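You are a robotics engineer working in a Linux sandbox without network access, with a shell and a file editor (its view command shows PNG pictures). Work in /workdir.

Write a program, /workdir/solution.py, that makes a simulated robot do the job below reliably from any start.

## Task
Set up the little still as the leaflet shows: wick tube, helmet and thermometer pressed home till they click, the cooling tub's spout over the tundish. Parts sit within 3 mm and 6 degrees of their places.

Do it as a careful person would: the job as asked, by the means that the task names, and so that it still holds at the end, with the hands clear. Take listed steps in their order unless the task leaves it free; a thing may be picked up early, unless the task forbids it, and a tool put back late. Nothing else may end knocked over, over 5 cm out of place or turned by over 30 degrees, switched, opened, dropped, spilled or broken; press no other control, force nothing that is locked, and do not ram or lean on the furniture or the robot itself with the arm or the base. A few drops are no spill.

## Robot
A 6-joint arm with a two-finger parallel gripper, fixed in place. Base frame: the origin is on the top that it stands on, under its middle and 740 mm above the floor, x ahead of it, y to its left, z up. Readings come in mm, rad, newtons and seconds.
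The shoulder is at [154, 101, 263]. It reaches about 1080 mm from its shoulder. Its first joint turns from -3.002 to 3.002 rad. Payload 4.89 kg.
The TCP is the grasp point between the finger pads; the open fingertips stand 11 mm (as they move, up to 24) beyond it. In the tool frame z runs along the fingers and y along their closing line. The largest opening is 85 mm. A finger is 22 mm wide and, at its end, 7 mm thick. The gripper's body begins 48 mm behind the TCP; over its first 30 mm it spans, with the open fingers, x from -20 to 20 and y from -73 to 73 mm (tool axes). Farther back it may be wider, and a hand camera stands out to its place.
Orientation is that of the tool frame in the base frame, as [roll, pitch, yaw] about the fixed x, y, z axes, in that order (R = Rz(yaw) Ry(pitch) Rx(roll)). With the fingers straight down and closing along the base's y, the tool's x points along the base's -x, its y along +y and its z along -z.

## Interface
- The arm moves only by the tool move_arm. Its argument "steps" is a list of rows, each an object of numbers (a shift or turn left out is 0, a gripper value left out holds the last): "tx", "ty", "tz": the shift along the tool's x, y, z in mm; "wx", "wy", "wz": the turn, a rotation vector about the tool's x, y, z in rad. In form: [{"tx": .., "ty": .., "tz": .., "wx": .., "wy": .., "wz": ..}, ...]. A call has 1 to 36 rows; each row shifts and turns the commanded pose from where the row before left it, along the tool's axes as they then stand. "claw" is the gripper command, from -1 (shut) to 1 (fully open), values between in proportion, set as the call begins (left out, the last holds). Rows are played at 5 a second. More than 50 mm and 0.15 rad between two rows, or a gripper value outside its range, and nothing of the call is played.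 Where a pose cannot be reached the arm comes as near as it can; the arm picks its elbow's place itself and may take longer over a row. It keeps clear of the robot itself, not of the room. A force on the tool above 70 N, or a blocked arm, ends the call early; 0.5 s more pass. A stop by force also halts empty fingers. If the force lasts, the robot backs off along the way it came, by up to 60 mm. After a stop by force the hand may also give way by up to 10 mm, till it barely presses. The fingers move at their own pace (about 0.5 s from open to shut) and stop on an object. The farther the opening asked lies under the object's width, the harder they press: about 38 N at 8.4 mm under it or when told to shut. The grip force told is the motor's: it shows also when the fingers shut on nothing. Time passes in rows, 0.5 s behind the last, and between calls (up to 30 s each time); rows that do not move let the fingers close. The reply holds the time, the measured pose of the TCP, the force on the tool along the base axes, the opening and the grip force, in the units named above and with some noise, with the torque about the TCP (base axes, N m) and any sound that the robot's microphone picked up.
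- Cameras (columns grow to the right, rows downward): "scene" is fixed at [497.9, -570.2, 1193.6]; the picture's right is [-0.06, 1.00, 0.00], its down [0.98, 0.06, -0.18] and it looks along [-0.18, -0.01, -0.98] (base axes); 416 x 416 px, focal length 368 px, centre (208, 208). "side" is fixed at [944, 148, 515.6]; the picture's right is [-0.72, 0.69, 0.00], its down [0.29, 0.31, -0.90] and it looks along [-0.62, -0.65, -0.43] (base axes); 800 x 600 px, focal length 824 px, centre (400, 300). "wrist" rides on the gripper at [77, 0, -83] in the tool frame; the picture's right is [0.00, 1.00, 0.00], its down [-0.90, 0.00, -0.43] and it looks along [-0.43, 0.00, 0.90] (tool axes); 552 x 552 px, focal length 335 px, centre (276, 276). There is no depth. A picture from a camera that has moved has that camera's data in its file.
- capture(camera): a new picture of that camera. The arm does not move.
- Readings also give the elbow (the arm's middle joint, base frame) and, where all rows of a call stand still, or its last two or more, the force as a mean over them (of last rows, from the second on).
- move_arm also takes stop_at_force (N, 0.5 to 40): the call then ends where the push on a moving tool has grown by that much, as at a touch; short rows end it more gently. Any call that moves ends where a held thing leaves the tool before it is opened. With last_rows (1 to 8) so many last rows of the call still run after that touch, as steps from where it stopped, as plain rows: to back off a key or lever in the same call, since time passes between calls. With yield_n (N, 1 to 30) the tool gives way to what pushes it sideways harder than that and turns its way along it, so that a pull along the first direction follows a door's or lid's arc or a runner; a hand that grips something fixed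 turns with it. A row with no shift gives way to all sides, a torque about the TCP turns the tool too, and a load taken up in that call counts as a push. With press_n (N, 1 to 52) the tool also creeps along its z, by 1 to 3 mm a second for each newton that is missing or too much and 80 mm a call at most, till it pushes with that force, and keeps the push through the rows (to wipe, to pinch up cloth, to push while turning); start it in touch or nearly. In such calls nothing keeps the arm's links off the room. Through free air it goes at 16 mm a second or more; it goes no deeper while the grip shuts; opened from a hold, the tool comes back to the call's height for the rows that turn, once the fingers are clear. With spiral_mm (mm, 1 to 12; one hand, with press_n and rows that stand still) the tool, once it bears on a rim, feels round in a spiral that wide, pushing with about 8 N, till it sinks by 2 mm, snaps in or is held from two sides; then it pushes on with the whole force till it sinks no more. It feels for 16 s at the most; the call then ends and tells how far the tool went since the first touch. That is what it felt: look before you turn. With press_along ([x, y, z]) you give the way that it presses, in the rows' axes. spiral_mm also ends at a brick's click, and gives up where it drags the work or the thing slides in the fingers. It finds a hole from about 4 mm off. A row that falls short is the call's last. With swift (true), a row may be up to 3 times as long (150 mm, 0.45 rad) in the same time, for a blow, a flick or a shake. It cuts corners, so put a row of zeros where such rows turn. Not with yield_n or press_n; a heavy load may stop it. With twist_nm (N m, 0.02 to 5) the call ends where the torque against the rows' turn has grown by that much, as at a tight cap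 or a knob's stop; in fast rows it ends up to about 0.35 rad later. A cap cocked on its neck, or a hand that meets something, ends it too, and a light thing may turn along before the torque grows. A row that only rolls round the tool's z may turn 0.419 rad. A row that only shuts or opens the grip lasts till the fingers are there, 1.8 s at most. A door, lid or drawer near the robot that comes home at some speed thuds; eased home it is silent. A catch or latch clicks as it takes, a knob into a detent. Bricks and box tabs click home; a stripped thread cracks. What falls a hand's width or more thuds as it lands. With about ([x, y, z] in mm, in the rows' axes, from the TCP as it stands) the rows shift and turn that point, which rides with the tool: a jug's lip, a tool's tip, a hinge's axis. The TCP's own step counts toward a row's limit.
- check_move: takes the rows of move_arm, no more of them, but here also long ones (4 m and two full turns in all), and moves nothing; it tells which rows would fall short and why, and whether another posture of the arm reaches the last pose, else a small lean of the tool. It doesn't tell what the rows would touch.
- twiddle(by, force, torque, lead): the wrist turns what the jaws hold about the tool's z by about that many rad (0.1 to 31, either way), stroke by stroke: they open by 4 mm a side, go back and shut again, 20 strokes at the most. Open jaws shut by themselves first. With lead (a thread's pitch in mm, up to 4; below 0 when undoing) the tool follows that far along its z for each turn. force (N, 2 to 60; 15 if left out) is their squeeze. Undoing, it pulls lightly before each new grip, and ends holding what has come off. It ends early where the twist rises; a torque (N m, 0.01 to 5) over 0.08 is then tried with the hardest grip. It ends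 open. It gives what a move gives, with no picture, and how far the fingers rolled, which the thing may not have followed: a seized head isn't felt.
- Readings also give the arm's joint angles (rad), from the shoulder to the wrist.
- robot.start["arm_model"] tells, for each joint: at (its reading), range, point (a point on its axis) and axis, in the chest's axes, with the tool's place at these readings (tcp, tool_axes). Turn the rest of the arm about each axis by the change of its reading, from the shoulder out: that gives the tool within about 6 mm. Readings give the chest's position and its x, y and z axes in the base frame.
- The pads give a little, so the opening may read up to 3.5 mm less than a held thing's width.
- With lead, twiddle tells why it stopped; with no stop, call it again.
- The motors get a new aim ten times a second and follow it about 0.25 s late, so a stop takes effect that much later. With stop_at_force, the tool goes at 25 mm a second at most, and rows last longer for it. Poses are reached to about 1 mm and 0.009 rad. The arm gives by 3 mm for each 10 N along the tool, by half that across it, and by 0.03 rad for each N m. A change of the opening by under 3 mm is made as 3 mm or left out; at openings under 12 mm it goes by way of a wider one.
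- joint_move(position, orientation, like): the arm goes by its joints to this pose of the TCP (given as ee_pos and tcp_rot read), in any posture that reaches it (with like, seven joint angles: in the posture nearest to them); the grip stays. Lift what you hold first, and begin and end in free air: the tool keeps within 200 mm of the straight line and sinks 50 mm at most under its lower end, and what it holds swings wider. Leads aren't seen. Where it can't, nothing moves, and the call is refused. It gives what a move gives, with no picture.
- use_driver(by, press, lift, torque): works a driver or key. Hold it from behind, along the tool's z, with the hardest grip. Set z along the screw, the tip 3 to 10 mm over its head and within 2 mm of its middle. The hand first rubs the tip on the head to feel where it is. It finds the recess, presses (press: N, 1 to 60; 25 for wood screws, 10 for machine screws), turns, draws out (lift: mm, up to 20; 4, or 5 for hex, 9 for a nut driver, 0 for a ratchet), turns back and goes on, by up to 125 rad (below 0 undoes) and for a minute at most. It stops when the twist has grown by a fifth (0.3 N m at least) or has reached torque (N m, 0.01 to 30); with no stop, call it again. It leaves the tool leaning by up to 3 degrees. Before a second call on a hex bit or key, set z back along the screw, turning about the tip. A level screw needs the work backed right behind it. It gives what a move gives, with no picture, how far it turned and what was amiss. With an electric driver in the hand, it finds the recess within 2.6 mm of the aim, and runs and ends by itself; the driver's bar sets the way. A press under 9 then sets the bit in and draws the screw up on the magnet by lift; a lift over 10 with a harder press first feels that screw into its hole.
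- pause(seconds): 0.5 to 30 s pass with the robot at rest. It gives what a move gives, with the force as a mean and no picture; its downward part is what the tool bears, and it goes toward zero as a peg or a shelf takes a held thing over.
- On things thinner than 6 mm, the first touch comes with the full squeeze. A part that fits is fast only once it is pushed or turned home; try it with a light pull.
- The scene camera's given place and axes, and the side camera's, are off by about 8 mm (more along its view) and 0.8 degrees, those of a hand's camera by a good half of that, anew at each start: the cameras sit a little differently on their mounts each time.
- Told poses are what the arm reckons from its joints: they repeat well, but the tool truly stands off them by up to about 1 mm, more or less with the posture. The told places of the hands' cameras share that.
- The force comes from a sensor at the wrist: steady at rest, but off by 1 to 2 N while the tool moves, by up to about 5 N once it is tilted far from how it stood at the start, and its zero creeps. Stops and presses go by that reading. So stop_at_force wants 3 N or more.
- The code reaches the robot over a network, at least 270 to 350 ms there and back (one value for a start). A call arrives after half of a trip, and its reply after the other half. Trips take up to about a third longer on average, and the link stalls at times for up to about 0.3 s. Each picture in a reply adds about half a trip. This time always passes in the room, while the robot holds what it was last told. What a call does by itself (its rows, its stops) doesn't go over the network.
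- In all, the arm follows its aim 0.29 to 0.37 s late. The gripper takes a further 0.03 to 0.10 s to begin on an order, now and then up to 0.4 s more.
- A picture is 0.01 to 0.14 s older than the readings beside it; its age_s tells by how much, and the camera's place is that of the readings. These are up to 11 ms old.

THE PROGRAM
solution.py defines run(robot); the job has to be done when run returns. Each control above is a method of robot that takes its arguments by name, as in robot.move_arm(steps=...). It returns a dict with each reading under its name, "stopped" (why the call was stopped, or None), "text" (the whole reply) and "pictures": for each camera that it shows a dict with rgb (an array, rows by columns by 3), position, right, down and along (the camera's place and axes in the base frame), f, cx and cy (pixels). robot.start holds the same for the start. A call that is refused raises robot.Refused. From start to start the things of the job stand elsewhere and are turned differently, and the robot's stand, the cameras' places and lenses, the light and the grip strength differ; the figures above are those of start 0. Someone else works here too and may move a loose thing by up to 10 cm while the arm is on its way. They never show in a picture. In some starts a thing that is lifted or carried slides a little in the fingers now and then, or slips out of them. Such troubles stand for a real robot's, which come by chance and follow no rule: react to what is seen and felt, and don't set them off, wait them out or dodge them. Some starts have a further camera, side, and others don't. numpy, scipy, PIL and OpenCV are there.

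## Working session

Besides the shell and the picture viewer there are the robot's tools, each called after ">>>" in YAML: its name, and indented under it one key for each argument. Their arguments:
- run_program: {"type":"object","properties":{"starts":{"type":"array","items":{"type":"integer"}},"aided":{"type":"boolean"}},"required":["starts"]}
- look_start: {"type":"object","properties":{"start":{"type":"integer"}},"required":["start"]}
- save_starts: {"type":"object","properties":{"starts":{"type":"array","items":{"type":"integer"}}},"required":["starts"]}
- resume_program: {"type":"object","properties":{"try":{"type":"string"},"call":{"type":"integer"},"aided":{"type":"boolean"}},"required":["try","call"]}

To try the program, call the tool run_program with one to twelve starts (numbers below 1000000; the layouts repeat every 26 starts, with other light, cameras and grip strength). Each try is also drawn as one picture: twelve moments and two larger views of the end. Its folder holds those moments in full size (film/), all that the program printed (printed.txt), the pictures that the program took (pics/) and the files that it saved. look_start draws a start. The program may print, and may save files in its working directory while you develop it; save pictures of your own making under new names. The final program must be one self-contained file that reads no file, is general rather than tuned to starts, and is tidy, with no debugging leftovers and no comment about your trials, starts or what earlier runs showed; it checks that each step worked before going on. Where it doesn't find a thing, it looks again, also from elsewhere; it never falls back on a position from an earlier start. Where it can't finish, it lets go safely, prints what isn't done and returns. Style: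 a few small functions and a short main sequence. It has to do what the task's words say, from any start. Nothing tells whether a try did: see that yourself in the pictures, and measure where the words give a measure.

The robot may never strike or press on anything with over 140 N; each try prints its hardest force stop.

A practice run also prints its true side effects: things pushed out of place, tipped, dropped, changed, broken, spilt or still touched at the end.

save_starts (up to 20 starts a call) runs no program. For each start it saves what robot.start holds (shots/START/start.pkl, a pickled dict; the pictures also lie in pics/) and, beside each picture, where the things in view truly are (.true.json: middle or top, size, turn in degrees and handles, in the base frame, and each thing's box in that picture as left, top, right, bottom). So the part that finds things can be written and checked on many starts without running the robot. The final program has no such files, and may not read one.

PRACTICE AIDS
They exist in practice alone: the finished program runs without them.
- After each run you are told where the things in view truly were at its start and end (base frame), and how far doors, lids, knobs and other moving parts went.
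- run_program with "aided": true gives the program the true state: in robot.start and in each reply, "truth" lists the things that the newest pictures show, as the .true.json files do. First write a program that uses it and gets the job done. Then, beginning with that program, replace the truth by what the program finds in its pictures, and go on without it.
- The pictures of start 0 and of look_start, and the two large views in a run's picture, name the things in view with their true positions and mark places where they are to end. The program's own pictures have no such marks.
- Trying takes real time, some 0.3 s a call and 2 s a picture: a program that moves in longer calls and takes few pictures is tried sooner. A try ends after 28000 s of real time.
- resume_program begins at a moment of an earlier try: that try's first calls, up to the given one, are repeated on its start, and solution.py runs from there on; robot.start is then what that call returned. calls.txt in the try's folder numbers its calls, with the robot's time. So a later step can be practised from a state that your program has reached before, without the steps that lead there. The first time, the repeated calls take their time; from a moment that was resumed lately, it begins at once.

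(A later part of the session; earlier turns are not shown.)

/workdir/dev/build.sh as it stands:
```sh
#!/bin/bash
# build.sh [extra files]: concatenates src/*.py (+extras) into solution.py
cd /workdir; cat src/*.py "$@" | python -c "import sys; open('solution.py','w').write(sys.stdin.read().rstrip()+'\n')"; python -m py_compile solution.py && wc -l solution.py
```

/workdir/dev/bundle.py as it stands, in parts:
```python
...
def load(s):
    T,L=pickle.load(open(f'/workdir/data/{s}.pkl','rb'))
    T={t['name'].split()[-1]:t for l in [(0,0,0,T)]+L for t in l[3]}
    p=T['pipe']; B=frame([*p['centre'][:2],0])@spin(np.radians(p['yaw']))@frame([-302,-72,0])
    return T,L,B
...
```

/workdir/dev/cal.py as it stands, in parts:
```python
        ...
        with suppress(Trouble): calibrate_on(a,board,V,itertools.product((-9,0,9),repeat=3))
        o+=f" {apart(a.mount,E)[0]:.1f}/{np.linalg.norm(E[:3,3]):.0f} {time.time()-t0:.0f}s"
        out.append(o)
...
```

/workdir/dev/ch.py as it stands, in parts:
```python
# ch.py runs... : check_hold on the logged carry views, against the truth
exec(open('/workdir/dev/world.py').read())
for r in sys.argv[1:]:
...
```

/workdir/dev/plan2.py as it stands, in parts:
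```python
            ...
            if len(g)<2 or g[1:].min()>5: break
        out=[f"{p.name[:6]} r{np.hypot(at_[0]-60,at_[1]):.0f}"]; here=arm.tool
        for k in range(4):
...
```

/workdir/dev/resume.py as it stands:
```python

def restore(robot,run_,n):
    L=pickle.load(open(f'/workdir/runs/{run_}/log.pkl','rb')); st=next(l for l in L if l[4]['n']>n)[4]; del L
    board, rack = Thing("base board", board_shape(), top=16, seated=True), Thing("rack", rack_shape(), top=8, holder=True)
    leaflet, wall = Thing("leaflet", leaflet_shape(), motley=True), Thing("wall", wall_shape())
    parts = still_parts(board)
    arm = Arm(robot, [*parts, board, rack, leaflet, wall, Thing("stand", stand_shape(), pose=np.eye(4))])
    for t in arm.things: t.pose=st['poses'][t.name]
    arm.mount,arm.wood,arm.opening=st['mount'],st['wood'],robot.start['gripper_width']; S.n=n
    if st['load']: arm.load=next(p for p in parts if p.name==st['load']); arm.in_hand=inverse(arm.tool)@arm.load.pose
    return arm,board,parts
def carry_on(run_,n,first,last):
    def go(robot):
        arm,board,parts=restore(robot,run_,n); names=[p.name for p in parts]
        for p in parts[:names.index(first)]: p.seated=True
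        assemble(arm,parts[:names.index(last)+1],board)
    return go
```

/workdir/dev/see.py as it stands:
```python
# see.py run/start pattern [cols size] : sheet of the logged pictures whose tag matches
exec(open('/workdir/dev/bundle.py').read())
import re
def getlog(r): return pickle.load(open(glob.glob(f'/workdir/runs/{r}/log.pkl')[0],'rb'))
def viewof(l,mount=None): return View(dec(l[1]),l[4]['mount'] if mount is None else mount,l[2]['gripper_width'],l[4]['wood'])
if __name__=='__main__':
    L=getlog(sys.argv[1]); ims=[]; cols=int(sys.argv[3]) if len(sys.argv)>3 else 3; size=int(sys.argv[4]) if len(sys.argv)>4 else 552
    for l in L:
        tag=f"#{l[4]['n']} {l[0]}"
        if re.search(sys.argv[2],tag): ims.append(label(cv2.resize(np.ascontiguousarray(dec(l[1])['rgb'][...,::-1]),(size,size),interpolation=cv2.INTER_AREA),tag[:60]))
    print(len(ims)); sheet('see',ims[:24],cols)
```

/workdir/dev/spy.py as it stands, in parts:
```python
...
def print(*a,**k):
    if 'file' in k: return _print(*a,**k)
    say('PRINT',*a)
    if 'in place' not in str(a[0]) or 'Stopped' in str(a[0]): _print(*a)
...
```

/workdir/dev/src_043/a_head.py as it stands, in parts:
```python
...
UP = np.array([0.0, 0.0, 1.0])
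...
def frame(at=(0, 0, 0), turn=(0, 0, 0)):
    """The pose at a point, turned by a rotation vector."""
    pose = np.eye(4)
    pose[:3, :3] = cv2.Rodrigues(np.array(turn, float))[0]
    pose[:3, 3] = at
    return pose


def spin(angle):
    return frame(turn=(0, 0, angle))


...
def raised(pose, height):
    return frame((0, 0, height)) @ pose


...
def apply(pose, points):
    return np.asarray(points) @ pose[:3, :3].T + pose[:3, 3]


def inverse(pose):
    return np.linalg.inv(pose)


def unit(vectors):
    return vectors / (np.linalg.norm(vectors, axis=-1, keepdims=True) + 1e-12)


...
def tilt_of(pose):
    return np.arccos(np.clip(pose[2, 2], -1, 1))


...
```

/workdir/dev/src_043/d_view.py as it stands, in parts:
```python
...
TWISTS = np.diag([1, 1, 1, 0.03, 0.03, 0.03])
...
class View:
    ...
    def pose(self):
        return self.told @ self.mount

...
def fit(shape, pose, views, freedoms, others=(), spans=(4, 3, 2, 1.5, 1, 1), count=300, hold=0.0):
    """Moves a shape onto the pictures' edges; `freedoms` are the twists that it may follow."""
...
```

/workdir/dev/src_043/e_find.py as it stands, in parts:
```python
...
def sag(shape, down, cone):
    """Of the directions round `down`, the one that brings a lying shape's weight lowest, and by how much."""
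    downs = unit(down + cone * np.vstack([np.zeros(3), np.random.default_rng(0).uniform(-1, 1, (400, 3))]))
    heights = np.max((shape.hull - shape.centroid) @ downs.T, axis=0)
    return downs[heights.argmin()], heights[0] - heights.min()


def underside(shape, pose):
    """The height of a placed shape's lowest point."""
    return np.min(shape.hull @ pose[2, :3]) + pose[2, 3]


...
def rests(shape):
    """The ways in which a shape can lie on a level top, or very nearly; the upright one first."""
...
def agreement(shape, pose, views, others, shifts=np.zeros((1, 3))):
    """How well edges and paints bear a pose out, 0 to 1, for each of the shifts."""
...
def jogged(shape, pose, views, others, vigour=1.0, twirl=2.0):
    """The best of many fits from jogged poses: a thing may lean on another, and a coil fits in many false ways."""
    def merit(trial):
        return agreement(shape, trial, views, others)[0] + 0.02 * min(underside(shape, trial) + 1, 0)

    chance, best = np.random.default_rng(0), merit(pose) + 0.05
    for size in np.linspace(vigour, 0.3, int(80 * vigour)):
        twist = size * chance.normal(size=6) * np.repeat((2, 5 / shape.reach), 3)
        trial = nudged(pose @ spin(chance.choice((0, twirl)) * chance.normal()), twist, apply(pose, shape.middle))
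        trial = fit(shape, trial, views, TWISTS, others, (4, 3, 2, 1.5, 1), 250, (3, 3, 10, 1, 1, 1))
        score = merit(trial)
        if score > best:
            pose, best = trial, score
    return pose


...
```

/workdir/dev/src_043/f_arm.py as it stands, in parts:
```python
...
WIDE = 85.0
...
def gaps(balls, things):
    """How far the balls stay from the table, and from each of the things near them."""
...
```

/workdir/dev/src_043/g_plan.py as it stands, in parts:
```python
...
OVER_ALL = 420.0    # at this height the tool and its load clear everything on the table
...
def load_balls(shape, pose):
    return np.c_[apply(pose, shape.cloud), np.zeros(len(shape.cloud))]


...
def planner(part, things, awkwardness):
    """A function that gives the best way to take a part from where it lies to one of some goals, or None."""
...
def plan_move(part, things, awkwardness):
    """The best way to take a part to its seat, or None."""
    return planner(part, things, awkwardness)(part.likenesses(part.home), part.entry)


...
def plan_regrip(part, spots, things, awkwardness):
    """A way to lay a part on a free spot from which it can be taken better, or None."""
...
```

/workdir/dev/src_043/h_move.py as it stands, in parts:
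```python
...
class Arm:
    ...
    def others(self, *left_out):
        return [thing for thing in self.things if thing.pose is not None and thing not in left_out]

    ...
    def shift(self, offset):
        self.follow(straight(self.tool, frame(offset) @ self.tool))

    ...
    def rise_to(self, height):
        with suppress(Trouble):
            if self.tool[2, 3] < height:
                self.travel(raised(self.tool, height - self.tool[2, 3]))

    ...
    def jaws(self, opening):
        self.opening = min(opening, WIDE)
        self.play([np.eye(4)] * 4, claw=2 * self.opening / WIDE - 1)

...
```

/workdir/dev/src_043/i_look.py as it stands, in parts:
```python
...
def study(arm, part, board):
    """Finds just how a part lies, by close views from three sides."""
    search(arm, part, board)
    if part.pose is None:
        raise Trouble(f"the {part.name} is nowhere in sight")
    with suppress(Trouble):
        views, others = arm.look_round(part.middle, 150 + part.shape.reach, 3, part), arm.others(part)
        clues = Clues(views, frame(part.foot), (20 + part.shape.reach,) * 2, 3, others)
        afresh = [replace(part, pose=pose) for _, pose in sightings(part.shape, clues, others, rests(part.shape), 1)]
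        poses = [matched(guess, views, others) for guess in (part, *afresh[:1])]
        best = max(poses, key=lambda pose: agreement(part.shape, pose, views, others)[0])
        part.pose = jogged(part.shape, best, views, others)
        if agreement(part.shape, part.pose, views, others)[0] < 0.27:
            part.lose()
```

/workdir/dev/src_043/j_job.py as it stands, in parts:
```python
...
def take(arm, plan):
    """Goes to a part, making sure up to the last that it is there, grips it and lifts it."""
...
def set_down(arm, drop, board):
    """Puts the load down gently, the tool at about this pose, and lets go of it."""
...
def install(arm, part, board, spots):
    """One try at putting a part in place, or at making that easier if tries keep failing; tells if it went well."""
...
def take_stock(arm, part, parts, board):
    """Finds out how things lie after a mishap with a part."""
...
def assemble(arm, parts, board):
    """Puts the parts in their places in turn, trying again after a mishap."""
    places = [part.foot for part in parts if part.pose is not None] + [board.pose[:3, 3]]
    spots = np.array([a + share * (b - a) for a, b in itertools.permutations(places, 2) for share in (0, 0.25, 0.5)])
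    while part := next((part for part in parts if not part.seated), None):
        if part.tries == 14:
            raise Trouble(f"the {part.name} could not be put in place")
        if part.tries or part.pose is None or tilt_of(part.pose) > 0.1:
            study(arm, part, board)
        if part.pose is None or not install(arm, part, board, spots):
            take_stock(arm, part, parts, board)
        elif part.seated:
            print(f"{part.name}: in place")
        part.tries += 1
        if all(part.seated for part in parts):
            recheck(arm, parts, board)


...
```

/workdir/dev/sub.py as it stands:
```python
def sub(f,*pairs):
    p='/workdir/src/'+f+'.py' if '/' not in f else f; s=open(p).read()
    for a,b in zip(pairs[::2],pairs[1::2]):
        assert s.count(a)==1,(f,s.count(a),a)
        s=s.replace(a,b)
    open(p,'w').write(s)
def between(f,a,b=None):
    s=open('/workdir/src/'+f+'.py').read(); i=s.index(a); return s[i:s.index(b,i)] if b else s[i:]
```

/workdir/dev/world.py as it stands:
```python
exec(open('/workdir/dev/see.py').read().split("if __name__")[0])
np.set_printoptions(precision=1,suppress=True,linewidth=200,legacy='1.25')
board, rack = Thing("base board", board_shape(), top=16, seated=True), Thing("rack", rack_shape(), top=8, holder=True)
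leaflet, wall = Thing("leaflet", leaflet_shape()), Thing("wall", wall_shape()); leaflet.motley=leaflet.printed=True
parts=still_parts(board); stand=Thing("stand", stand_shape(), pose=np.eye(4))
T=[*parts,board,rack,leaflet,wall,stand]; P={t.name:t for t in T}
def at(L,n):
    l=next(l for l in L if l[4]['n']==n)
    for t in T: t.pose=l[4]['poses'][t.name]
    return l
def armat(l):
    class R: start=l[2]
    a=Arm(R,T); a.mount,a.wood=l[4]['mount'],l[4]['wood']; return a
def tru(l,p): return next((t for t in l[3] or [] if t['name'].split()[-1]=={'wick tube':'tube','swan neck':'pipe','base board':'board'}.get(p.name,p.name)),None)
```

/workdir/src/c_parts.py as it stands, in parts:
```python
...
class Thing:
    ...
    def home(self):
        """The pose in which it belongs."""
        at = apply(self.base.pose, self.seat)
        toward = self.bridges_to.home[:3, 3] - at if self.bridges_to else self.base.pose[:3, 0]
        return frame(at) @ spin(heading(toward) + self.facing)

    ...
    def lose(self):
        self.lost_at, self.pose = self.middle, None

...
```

```bash
cd /workdir && python - <<'E'
exec(open('/workdir/dev/sub.py').read())
sub('e_find','''        trial = fit(shape, trial, views, TWISTS, others, (4, 3, 2, 1.5, 1), 250, (3, 3, 10, 1, 1, 1))
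''','''        spans = np.geomspace(max(4, 3 * size), 1, 5 + int(size))
        trial = fit(shape, trial, views, TWISTS, others, spans, 250, (3, 3, 10, 1, 1, 1))
''')
sub('i_look','''        part.pose = jogged(part.shape, best, views, others)
        if agreement(part.shape, part.pose, views, others)[0] < 0.27:
''','''        part.pose = jogged(part.shape, best, views, others)
        if agreement(part.shape, part.pose, views, others)[0] < 0.45:
            part.pose = jogged(part.shape, part.pose, views, others, 4, 0.1)
        if agreement(part.shape, part.pose, views, others)[0] < 0.27:
''')
E
cat > dev/x4002.py <<'E'
def world4002(robot):
    L=pickle.load(open('/workdir/runs/042_start2000/log.pkl','rb')); n=next(l for l in L if l[0].startswith('swan neck:take'))[4]['n']
    first=next(l for l in L if l[0].startswith('burner:'))[4]['poses']; del L
    arm,board,parts=restore(robot,'042_start2000',n-1); S.n=0; arm.load=None
    arm.mount,arm.wood,poses=pickle.load(open('/workdir/dev/state4002.pkl','rb'))
    for t in arm.things: t.pose=poses[t.name]
    places=[apply(first[p.name],p.shape.middle)*(1,1,0) for p in parts]+[board.pose[:3,3]]
    spots=np.array([a+share*(b-a) for a,b in itertools.permutations(places,2) for share in (0,0.25,0.5)])
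    pipe,th=parts[-2:]
    for p in parts[:-2]: p.seated=True
    th.pose=frame((34,-327,0)); pipe.lost_at=np.array([200.,-330,0])
    arm.jaws(WIDE); arm.rise_to(200)
    return arm,board,parts,spots
def fit_pipe(arm,parts,board,spots):
    part=parts[-2]; part.tries=1; part.seated=False
    while not part.seated and part.tries<7:
        study(arm,part,board)
        if part.pose is None or not install(arm,part,board,spots): take_stock(arm,part,parts,board)
        part.tries+=1
    print('pipe',part.seated,part.tries-1); return part.seated
def lay(arm,part,board,yaw,roll):
    part.seated=False; near=[t for t in arm.others(part)]
    goal=frame((430,-270,0))@spin(yaw)@frame(turn=(roll,0,0))@frame((-80,0,0)); goal=raised(goal,-underside(part.shape,goal))
    plan=planner(part,near,arm.awkwardness)(goal[None],0); take(arm,plan); arm.shift(UP*12); set_down(arm,plan.drop,board); part.lose(); arm.shunned=[]
E
cat > /tmp/x.py <<'E'
def _run(robot):
    arm,board,parts,spots=world4002(robot); pipe=parts[-2]
    for yaw,roll in ((1.57,0.7),(1.57,-0.7),(None,None)):
        if not fit_pipe(arm,parts,board,spots) or yaw is None: break
        lay(arm,pipe,board,yaw,roll)
    arm.rise_to(OVER_ALL)
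E
dev/build.sh dev/spy.py dev/resume.py dev/x4002.py /tmp/x.py
```

```text
2446 solution.py
```

>>> resume_program:
  try: "045_start4002"
  call: 619
  aided: true

```text
start 4002: the program ran to its end; ended at 2611 s after 304 calls; force stops 0; side effects: none; picture: runs/047_start4002/film.png
truly, at the start (base frame, mm): spirit burner middle [432.0, -631.0, 16.0], turned -136.0 degrees; iron trivet middle [236.0, -978.0, 35.0], turned -7.0 degrees; copper boiler middle [301.0, -803.0, 36.0], turned -154.0 degrees; mash sieve middle [485.0, -529.0, 16.0], turned 135.0 degrees; sample flask middle [412.0, -384.0, 22.0], turned -107.0 degrees; enamel tundish middle [44.0, -469.0, 16.0], turned -129.0 degrees; cooling tub middle [461.0, -198.0, 34.0], turned 41.0 degrees; copper worm middle [374.0, -247.0, 20.0], turned 77.0 degrees; swan neck pipe middle [229.0, -251.0, 53.0], turned 90.0 degrees; brass wick tube middle [187.0, -677.0, 10.0], turned -178.0 degrees; copper helmet middle [455.0, -900.0, 35.0], turned -162.0 degrees; still thermometer middle [34.0, -327.0, 12.0], turned 72.0 degrees; leaflet middle [39.0, -839.0, 133.0], turned 92.0 degrees
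truly, at the end (base frame, mm): spirit burner middle [290.0, -630.0, 32.0], turned -151.0 degrees; iron trivet middle [290.0, -629.0, 51.0], turned 90.0 degrees; copper boiler middle [290.0, -628.0, 116.0], turned -155.0 degrees; sample flask middle [349.0, -470.0, 38.0], turned -106.0 degrees; enamel tundish middle [349.0, -470.0, 62.0], turned -117.0 degrees; cooling tub middle [306.0, -471.0, 126.0], turned 90.0 degrees; copper worm middle [288.0, -469.0, 138.0], turned 141.0 degrees; swan neck pipe middle [289.0, -548.0, 207.0], turned 91.0 degrees; brass wick tube middle [290.0, -630.0, 52.0], turned 166.0 degrees; copper helmet middle [290.0, -628.0, 177.0], turned 60.0 degrees; still thermometer middle [34.0, -327.0, 12.0], turned 72.0 degrees
pipe True 1
pipe True 1
swan neck: the jaws did not take it
pipe True 2
```

```bash
cd /workdir && grep -vE "identify|lose_moved|misfit (tund|worm)|recheck|search|find_in_seat|find_nearby|jogged|sighted" runs/047_start4002/trace.txt | cut -c1-150
```

```text
#1    MOVE :jaws<world4002<_run ['claw'] wrist_force: [1.4, 0.2, -1.5] | gripper_width: 85.2 | heard: thud
#4    TRUTH MOVED pipe [190.0, -305.0, 83.0] [191.0, -326.0, 38.0] 42
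#20   study swan neck err [0.3 0.1 0.5] tilt 41.9/42 73s
#20 == swan neck 1797.0 try 1 err [0.3 0.1 0.5] tilt 41.9/42
#20   plan_move cost 8.8 w 15 lift 20 lean 27/15 at [ 275.2 -322.2   87.3]
#25   locate 0.84 moved [-0.1  0.1  0. ] err [0.2 0.3 0.5] tilt 41.9/42
#31   locate 0.84 moved [-0.2 -0.2  0.2] err [-0.1  0.1  0.4] tilt 41.9/42
#37   locate 0.81 moved [-2.1 -0.8  0. ] err [ 0.1 -0.1 -0.6] tilt 41.9/43
#38   take width 14.9 F [ 0.8 -0.4 -1.7]
#49   carry True calls 11 48s
#50   held_pose 0.59->0.64 d 0.3 a 0.0 err [-0.   0.2  0.3] tilt 0.1/1 yaw 0.4
#55   lower True [ 0.  -0.  -0.1] F [-0.4  0.2  1.9]
#57   press clicked False sank [-0.2 -0.1  0. ] calls 2 F [0.8 1.8 9.6]
#59   seat True [ 0.   0.1 -0.1] F [-0.5 -1.4  4.9]
#64   misfit swan neck 0.28 score 0.63 crown [-0.8  0.2 -1. ] err [-1.4  0.  -0.1] tilt 0.1/0 yaw 0.0
#64 PRINT pipe True 1
#68   locate 0.68 moved [-0.1 -0.7  0. ] err [-1.3 -0.8  0.7] tilt 0.0/0 yaw 0.2
#74   locate 0.70 moved [-0.3  0.1  0. ] err [-1.5 -0.6  0.7] tilt 0.0/0 yaw 0.1
#80   locate 0.61 moved [0.2 0.4 0. ] err [-1.8 -0.2 -0.3] tilt 0.0/1 yaw 0.4
#81   take width 8.9 F [ 0.8  0.8 -3.4]
#91   carry True calls 9 42s
#94   set_down 
#109   study swan neck err [-0.8 -1.3  0.1] tilt 90.2/90 18s
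#109 == swan neck 2061.5 try 1 err [-0.8 -1.3  0.1] tilt 90.2/90
#109   plan_move cost 19.6 w 15 lift 14 lean 60/30 at [ 467.9 -353.1   22.3]
#113   locate 0.73 moved [-1.2 -0.4  0. ] err [-1.8 -1.7  0.1] tilt 90.2/90
#119   locate 0.83 moved [ 0.4 -0.3 -0.7] err [-1.3 -2.1  0.3] tilt 89.3/90
#125   locate 0.80 moved [-0.1 -0.8  0. ] err [-1.3 -2.   0.3] tilt 89.3/90
#126   take width 14.9 F [ 2.1 -0.1 -0.6]
#138   carry True calls 12 59s 12s
#139   held_pose 0.26->0.74 d 1.1 a 0.3 err [ 0.1 -2.2  1. ] tilt 0.1/1 yaw 0.5
#144   lower True [-0.1 -0.3 -0.2] F [ 0.8 -0.2  2.1]
#146   press clicked False sank [-0.4 -0.1 -0.1] calls 2 F [ 0.2  2.3 10.4]
#149   seat True [-0.2 -0.3 -0.2] F [0.3 0.7 5.9]
#154   misfit swan neck 0.47 score 0.66 crown [-1.4  0.1  0.8] err [-1.  -1.1  0.6] tilt 0.6/0 yaw -0.4
#154 PRINT pipe True 1
#158   locate 0.68 moved [0.1 0.2 0. ] err [-1.2 -1.  -0.3] tilt 0.0/0 yaw -0.3
#164   locate 0.77 moved [-0.1 -0.1  0. ] err [-1.3 -1.1 -0.3] tilt 0.0/0 yaw -0.4
#170   locate 0.62 moved [-1.   0.1  0. ] err [-2.3 -1.  -0.3] tilt 0.0/1 yaw -0.3
#171   take width 8.9 F [ 1.1  0.  -3.1]
#181   carry True calls 9 40s
#184   set_down 
#199   study swan neck err [-0.2 -1.3  0.2] tilt 90.0/90 27s
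#199 == swan neck 2339.0 try 1 err [-0.2 -1.3  0.2] tilt 90.0/90
#199   plan_move cost 23.3 w 15 lift 17 lean 30/60 at [ 393.9 -351.9   28.5]
#204   locate 0.64 moved [-3.1 -0.   0. ] err [-4.4 -1.6  0.2] tilt 90.0/90
#210   locate 0.39 moved [-0.  -0.1  0.4] err [-4.3 -1.7  0.3] tilt 90.6/90
#215   take TROUBLE the jaws did not take it
#215 PRINT swan neck: the jaws did not take it
#217   let_go 
#221    TRUTH MOVED pipe [433.0, -267.0, 6.0] [441.0, -263.0, 6.0] 90
#244   study swan neck err [-0.3 -0.9  0. ] tilt 90.2/90 9s
#244 == swan neck 2462.1 try 2 err [-0.3 -0.9  0. ] tilt 90.2/90
#244   plan_move cost 22.6 w 15 lift 14 lean 30/60 at [ 408.6 -350.3   28.7]
#249   locate 0.74 moved [0.1 0.9 0. ] err [-0.  0.  0.] tilt 90.2/90
#255   locate 0.78 moved [-0.   0.1  0.3] err [-0.1  0.1  0. ] tilt 90.3/90
#259   locate 0.76 moved [-0.6  0.7  0. ] err [-0.5 -0.1  0. ] tilt 90.3/90
#260   take width 14.9 F [ 1.4 -0.7 -4.4]
#268   held_pose (transit) 0.08->0.62 d 2.8 a 2.9 err [-0.4 -0.3 -0.4] tilt 2.8/4 yaw 1.0
#270   held_pose (transit) 0.08->0.63 d 2.8 a 3.0 err [-0.2 -0.5 -0.1] tilt 2.8/4 yaw 1.0
#271   carry True calls 11 43s
#272   held_pose 0.06->0.77 d 8.6 a 9.3 err [-5.4  0.3 -0. ] tilt 9.3/4 yaw 1.2
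#274   carry True calls 2 4s
#275   held_pose 0.44->0.75 d 0.6 a 0.3 err [-5.7  0.3 -0.7] tilt 0.2/5 yaw 2.0
#280   lower True [-0.2 -1.1  0.4] F [-0.6 -1.8  2.3]
#282   press clicked False sank [ 0.3 -0.2 -0.1] calls 2 F [-0.3 -2.4 10.7]
#286   seat True [-0.7 -0.2  0.6] F [-0.4 -2.1  3.8]
#289    TRUTH MOVED worm [289.0, -471.0, 138.0] [292.0, -469.0, 138.0] 5
#291   misfit swan neck 2.12 score 0.57 crown [-2.  -2.8  0. ] err [-3.8 -1.1 -1.9] tilt 4.9/6 yaw -0.9
#299   straighten 
#301    TRUTH MOVED worm [292.0, -469.0, 138.0] [288.0, -469.0, 138.0] 3
#303   misfit swan neck 0.63 score 0.47 crown [-0.3  1.9  0.7] err [-0.1 -2.2 -0.9] tilt 1.4/0 yaw -0.2
#303 PRINT pipe True 2
#304 END 2611.2 212.391047962
```

```bash
cd /workdir && export OMP_NUM_THREADS=1 OPENBLAS_NUM_THREADS=1; cat > dev/plan4.py <<'E'
# plan4.py run seed reps [part-names] : chains of regrips from each tipped rest at random places
exec(open('/workdir/dev/world.py').read())
import time
L=getlog(sys.argv[1]); l=next(l for l in L if l[0].startswith('burner')); del L
rng=np.random.default_rng(int(sys.argv[2])); N=int(sys.argv[3])
def toppled(p):
    d=-p.pose[2,:3]
    for _ in range(25): d=sag(p.shape,d,0.1)[0]
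    ax=np.cross(p.pose[:3,:3]@d,-UP); q=frame(turn=unit(ax)*np.arccos(np.clip(-(p.pose[:3,:3]@d)[2],-1,1)))@p.pose
    return frame((p.middle-apply(q,p.shape.middle))*(1,1,0)-UP*apply(q,p.shape.hull)[:,2].min())@q
for p in [q for q in parts if not sys.argv[4:] or any(q.name.startswith(n) for n in sys.argv[4:])]:
    ways={}
    for w in rests(p.shape):
        if sag(p.shape,-w[2,:3],0.13)[1]<0.15: ways.setdefault(round(np.degrees(tilt_of(w))/15),[]).append(w)
    for key,ws in sorted(ways.items()):
      for rep in range(N*(key>0)):
        for t in T: t.pose=l[4]['poses'][t.name]; t.seated=False
        arm=armat(l); places=[q.foot for q in parts if q.pose is not None]+[board.pose[:3,3]]
        spots=np.array([a+s*(b-a) for a,b in itertools.permutations(places,2) for s in (0,.25,.5)])
        for q in parts[:parts.index(p)]: q.pose=q.home; q.seated=True
        start=p.foot
        while True:
            s=rng.uniform(); at_=start*(1-s)+s*p.home[:3,3]*(1,1,0)+np.r_[rng.normal(size=2)*50,0]; w=ws[rng.integers(len(ws))]
            p.pose=frame(at_)@spin(rng.uniform(0,6.28))@frame(-apply(w,p.shape.middle)*(1,1,0))@w
            g=gaps(load_balls(p.shape,p.pose),arm.others(p))
            if len(g)<2 or g[1:].min()>12: break
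        out=[f"{p.name[:6]} r{np.hypot(at_[0]-60,at_[1]):.0f}"]; t0=time.time(); ok=False
        for k in range(4):
            th=arm.others(p); pl=plan_move(p,th,arm.awkwardness); re=pl is None; tl=np.degrees(tilt_of(p.pose))
            if re: pl=plan_regrip(p,spots,th,arm.awkwardness)
            if pl is None: out.append(f't{tl:.0f} NONE'); break
            p.pose=pl.drop@inverse(pl.pick)@p.pose
            if re: p.pose=toppled(p)
            out.append(f"t{tl:.0f}{'' if re else ' home'} c{pl.cost:.0f}")
            if ok:=not re: break
        print('ok  ' if ok else 'FAIL',' | '.join(out),f'{time.time()-t0:.0f}s',flush=True)
E
nohup python dev/plan4.py 042_start2000 1 2 > /tmp/p4a 2>&1 &
nohup python dev/plan4.py 040_start201 2 2 > /tmp/p4b 2>&1 &
sleep 570; cat /tmp/p4a /tmp/p4b | cut -c1-100
```

```text
ok   burner r746 | t90 home c20 6s
ok   burner r637 | t90 home c15 11s
ok   burner r700 | t139 c4 | t90 home c14 19s
ok   burner r782 | t139 c10 | t90 home c14 16s
ok   burner r774 | t180 c7 | t90 home c21 23s
ok   burner r681 | t180 c7 | t90 home c20 29s
ok   wick t r744 | t49 home c20 7s
ok   wick t r715 | t49 home c23 2s
ok   wick t r773 | t90 c13 | t49 home c15 34s
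ok   wick t r731 | t90 c14 | t49 home c16 71s
ok   wick t r692 | t141 c13 | t90 c10 | t49 home c15 88s
ok   wick t r760 | t141 c17 | t90 c10 | t49 home c15 80s
ok   wick t r639 | t180 c22 | t90 c11 | t49 home c15 81s
ok   wick t r748 | t180 c24 | t90 c10 | t49 home c16 68s
ok   trivet r969 | t69 c14 | t69 home c6 30s
ok   burner r560 | t90 home c14 13s
ok   burner r630 | t90 home c24 9s
ok   burner r620 | t139 c4 | t90 home c14 22s
ok   burner r565 | t139 c4 | t90 home c14 20s
ok   burner r524 | t180 c9 | t90 home c18 16s
ok   burner r531 | t180 c8 | t90 home c18 16s
ok   wick t r584 | t49 c10 | t49 home c14 96s
ok   wick t r563 | t49 home c17 15s
ok   wick t r587 | t90 c12 | t49 home c14 95s
ok   wick t r499 | t90 c10 | t49 home c14 75s
ok   wick t r503 | t141 c12 | t90 c9 | t49 home c14 146s
```

```bash
sleep 575; tail -n +16 /tmp/p4a | cut -c1-100; tail -n +12 /tmp/p4b | cut -c1-100
```

```text
ok   trivet r923 | t69 home c8 2s
ok   trivet r987 | t89 c21 | t69 home c4 135s
ok   trivet r929 | t89 home c11 2s
ok   trivet r511 | t180 c23 | t69 home c8 54s
FAIL trivet r1013 | t180 NONE 3s
ok   boiler r821 | t121 home c17 1s
ok   boiler r845 | t121 c23 | t121 home c18 12s
ok   boiler r799 | t180 c24 | t121 home c18 8s
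ok   boiler r858 | t180 c24 | t121 home c18 8s
ok   sieve r712 | t120 c11 | t0 home c4 12s
ok   sieve r743 | t120 c10 | t0 home c4 16s
ok   sieve r617 | t180 c12 | t120 c9 | t0 home c4 114s
ok   sieve r668 | t180 c12 | t120 c9 | t0 home c4 111s
ok   helmet r1033 | t116 c12 | t116 home c15 7s
ok   helmet r848 | t116 home c18 4s
ok   helmet r944 | t180 c9 | t116 home c16 9s
ok   helmet r847 | t180 c7 | t116 home c15 11s
ok   flask r600 | t90 home c10 4s
ok   flask r588 | t90 home c11 3s
ok   flask r549 | t180 c8 | t90 home c11 11s
ok   flask r581 | t180 c8 | t90 home c11 10s
ok   tundis r518 | t62 home c11 5s
ok   tundis r460 | t62 home c7 2s
ok   tundis r394 | t180 c17 | t62 home c9 19s
ok   tundis r544 | t180 c21 | t62 home c8 19s
ok   tub r481 | t90 home c8 1s
ok   wick t r463 | t141 c30 | t49 home c14 101s
ok   wick t r536 | t180 c20 | t90 c9 | t49 home c14 136s
ok   wick t r642 | t180 c15 | t141 c12 | t90 c9 | t49 home c14 132s
FAIL trivet r1058 | t69 NONE 22s
ok   trivet r904 | t69 c11 | t69 home c8 29s
ok   trivet r944 | t89 c10 | t69 home c8 19s
ok   trivet r963 | t89 c10 | t69 home c8 26s
FAIL trivet r927 | t180 c13 | t180 c13 | t180 c13 | t180 c13 38s
ok   trivet r928 | t180 c27 | t69 c11 | t69 home c8 80s
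ok   boiler r781 | t121 c22 | t121 home c18 16s
ok   boiler r835 | t121 c8 | t0 home c1 5s
ok   boiler r776 | t180 c22 | t121 c12 | t0 home c1 27s
```

```bash
sleep 575; echo; wc -l /tmp/p4a /tmp/p4b; grep -h FAIL /tmp/p4a; echo; grep -h FAIL /tmp/p4b
```

```text
  60 /tmp/p4a
  53 /tmp/p4b
 113 total
FAIL trivet r1013 | t180 NONE 3s

FAIL trivet r1058 | t69 NONE 22s
FAIL trivet r927 | t180 c13 | t180 c13 | t180 c13 | t180 c13 38s
FAIL tundis r627 | t62 NONE 8s
FAIL tundis r657 | t180 NONE 4s
FAIL tub r372 | t180 NONE 19s
```

```bash
sleep 420; grep -E "tub|worm|swan|thermo" /tmp/p4a | cut -c1-90; echo; grep -E "tub|worm|swan|thermo" /tmp/p4b | cut -c1-90; pgrep -fa plan4
```

```text
ok   tub r481 | t90 home c8 1s
ok   tub r565 | t90 home c16 5s
ok   tub r498 | t121 c21 | t0 home c0 20s
ok   tub r529 | t121 c21 | t0 home c0 26s
ok   tub r503 | t180 c25 | t90 home c10 32s
ok   tub r555 | t180 c30 | t0 home c0 33s
ok   worm r450 | t90 home c10 2s
ok   worm r445 | t90 c2 | t90 home c10 22s
ok   worm r427 | t180 c9 | t90 home c10 7s
ok   worm r546 | t180 c14 | t90 home c20 104s
ok   swan n r361 | t90 c11 | t90 home c21 62s
ok   swan n r263 | t90 home c25 2s
ok   swan n r427 | t168 c17 | t91 home c25 39s
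ok   swan n r536 | t168 c20 | t91 home c21 36s
ok   thermo r529 | t48 home c7 2s
ok   thermo r426 | t48 home c6 2s
ok   thermo r394 | t90 home c12 2s
ok   thermo r466 | t90 home c11 2s
ok   thermo r407 | t180 c19 | t90 home c14 23s
ok   thermo r668 | t180 c25 | t90 c14 | t90 home c10 60s

ok   tub r373 | t90 home c10 1s
ok   tub r375 | t90 home c8 1s
ok   tub r405 | t121 home c15 2s
ok   tub r363 | t121 home c19 5s
FAIL tub r372 | t180 NONE 19s
ok   tub r419 | t180 c12 | t90 home c12 54s
ok   worm r427 | t90 home c15 10s
ok   worm r317 | t90 home c20 15s
ok   worm r234 | t180 c9 | t90 home c10 10s
ok   worm r367 | t180 c9 | t90 home c10 9s
ok   swan n r508 | t90 home c20 1s
ok   swan n r390 | t90 home c21 1s
ok   swan n r426 | t168 c11 | t91 home c20 24s
ok   swan n r445 | t168 c19 | t91 home c21 21s
ok   thermo r277 | t48 home c6 1s
ok   thermo r578 | t48 home c5 1s
ok   thermo r359 | t90 home c11 1s
FAIL thermo r170 | t90 NONE 2s
ok   thermo r562 | t180 c20 | t90 home c14 16s
ok   thermo r682 | t180 c20 | t90 home c14 14s
```

```bash
cd /workdir && python - <<'E'
exec(open('/workdir/dev/sub.py').read())
sub('j_job','if part.tries == 14:','if part.tries == 20:')
E
grep -n "tries" src/*.py; python dev/lint.py <(cat src/*.py) | grep -v "unused local"; cp -r src dev/src_048; dev/build.sh dev/spy.py
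```

```text
src/c_parts.py:141:    tries: int = 0
src/j_job.py:274:    if arm.clicked if part.clicks else off < 1 + 0.05 * part.tries:
src/j_job.py:337:    """One try at putting a part in place, or at making that easier if tries keep failing; tells if it went well."""
src/j_job.py:342:        if part.tries % 5 < 4 and (plan := plan_move(part, arm.others(part), arm.awkwardness)):
src/j_job.py:370:        if part.tries == 20:
src/j_job.py:372:        if part.tries or part.pose is None or tilt_of(part.pose) > 0.1:
src/j_job.py:378:        part.tries += 1
undefined set()
unused set()
unused attrs set() set()
lines >120: 0 max 120
long functions [('planner', 29), ('low_way', 25)]
2399 solution.py
```

```bash
cd /workdir && python - <<'E'
exec(open('/workdir/dev/sub.py').read())
sub('j_job','off < 1 + 0.05 * part.tries:','off < 1 + 0.05 * min(part.tries, 10):')
E
rm -r dev/src_048; cp -r src dev/src_048; dev/build.sh dev/spy.py
```

```text
2399 solution.py
```

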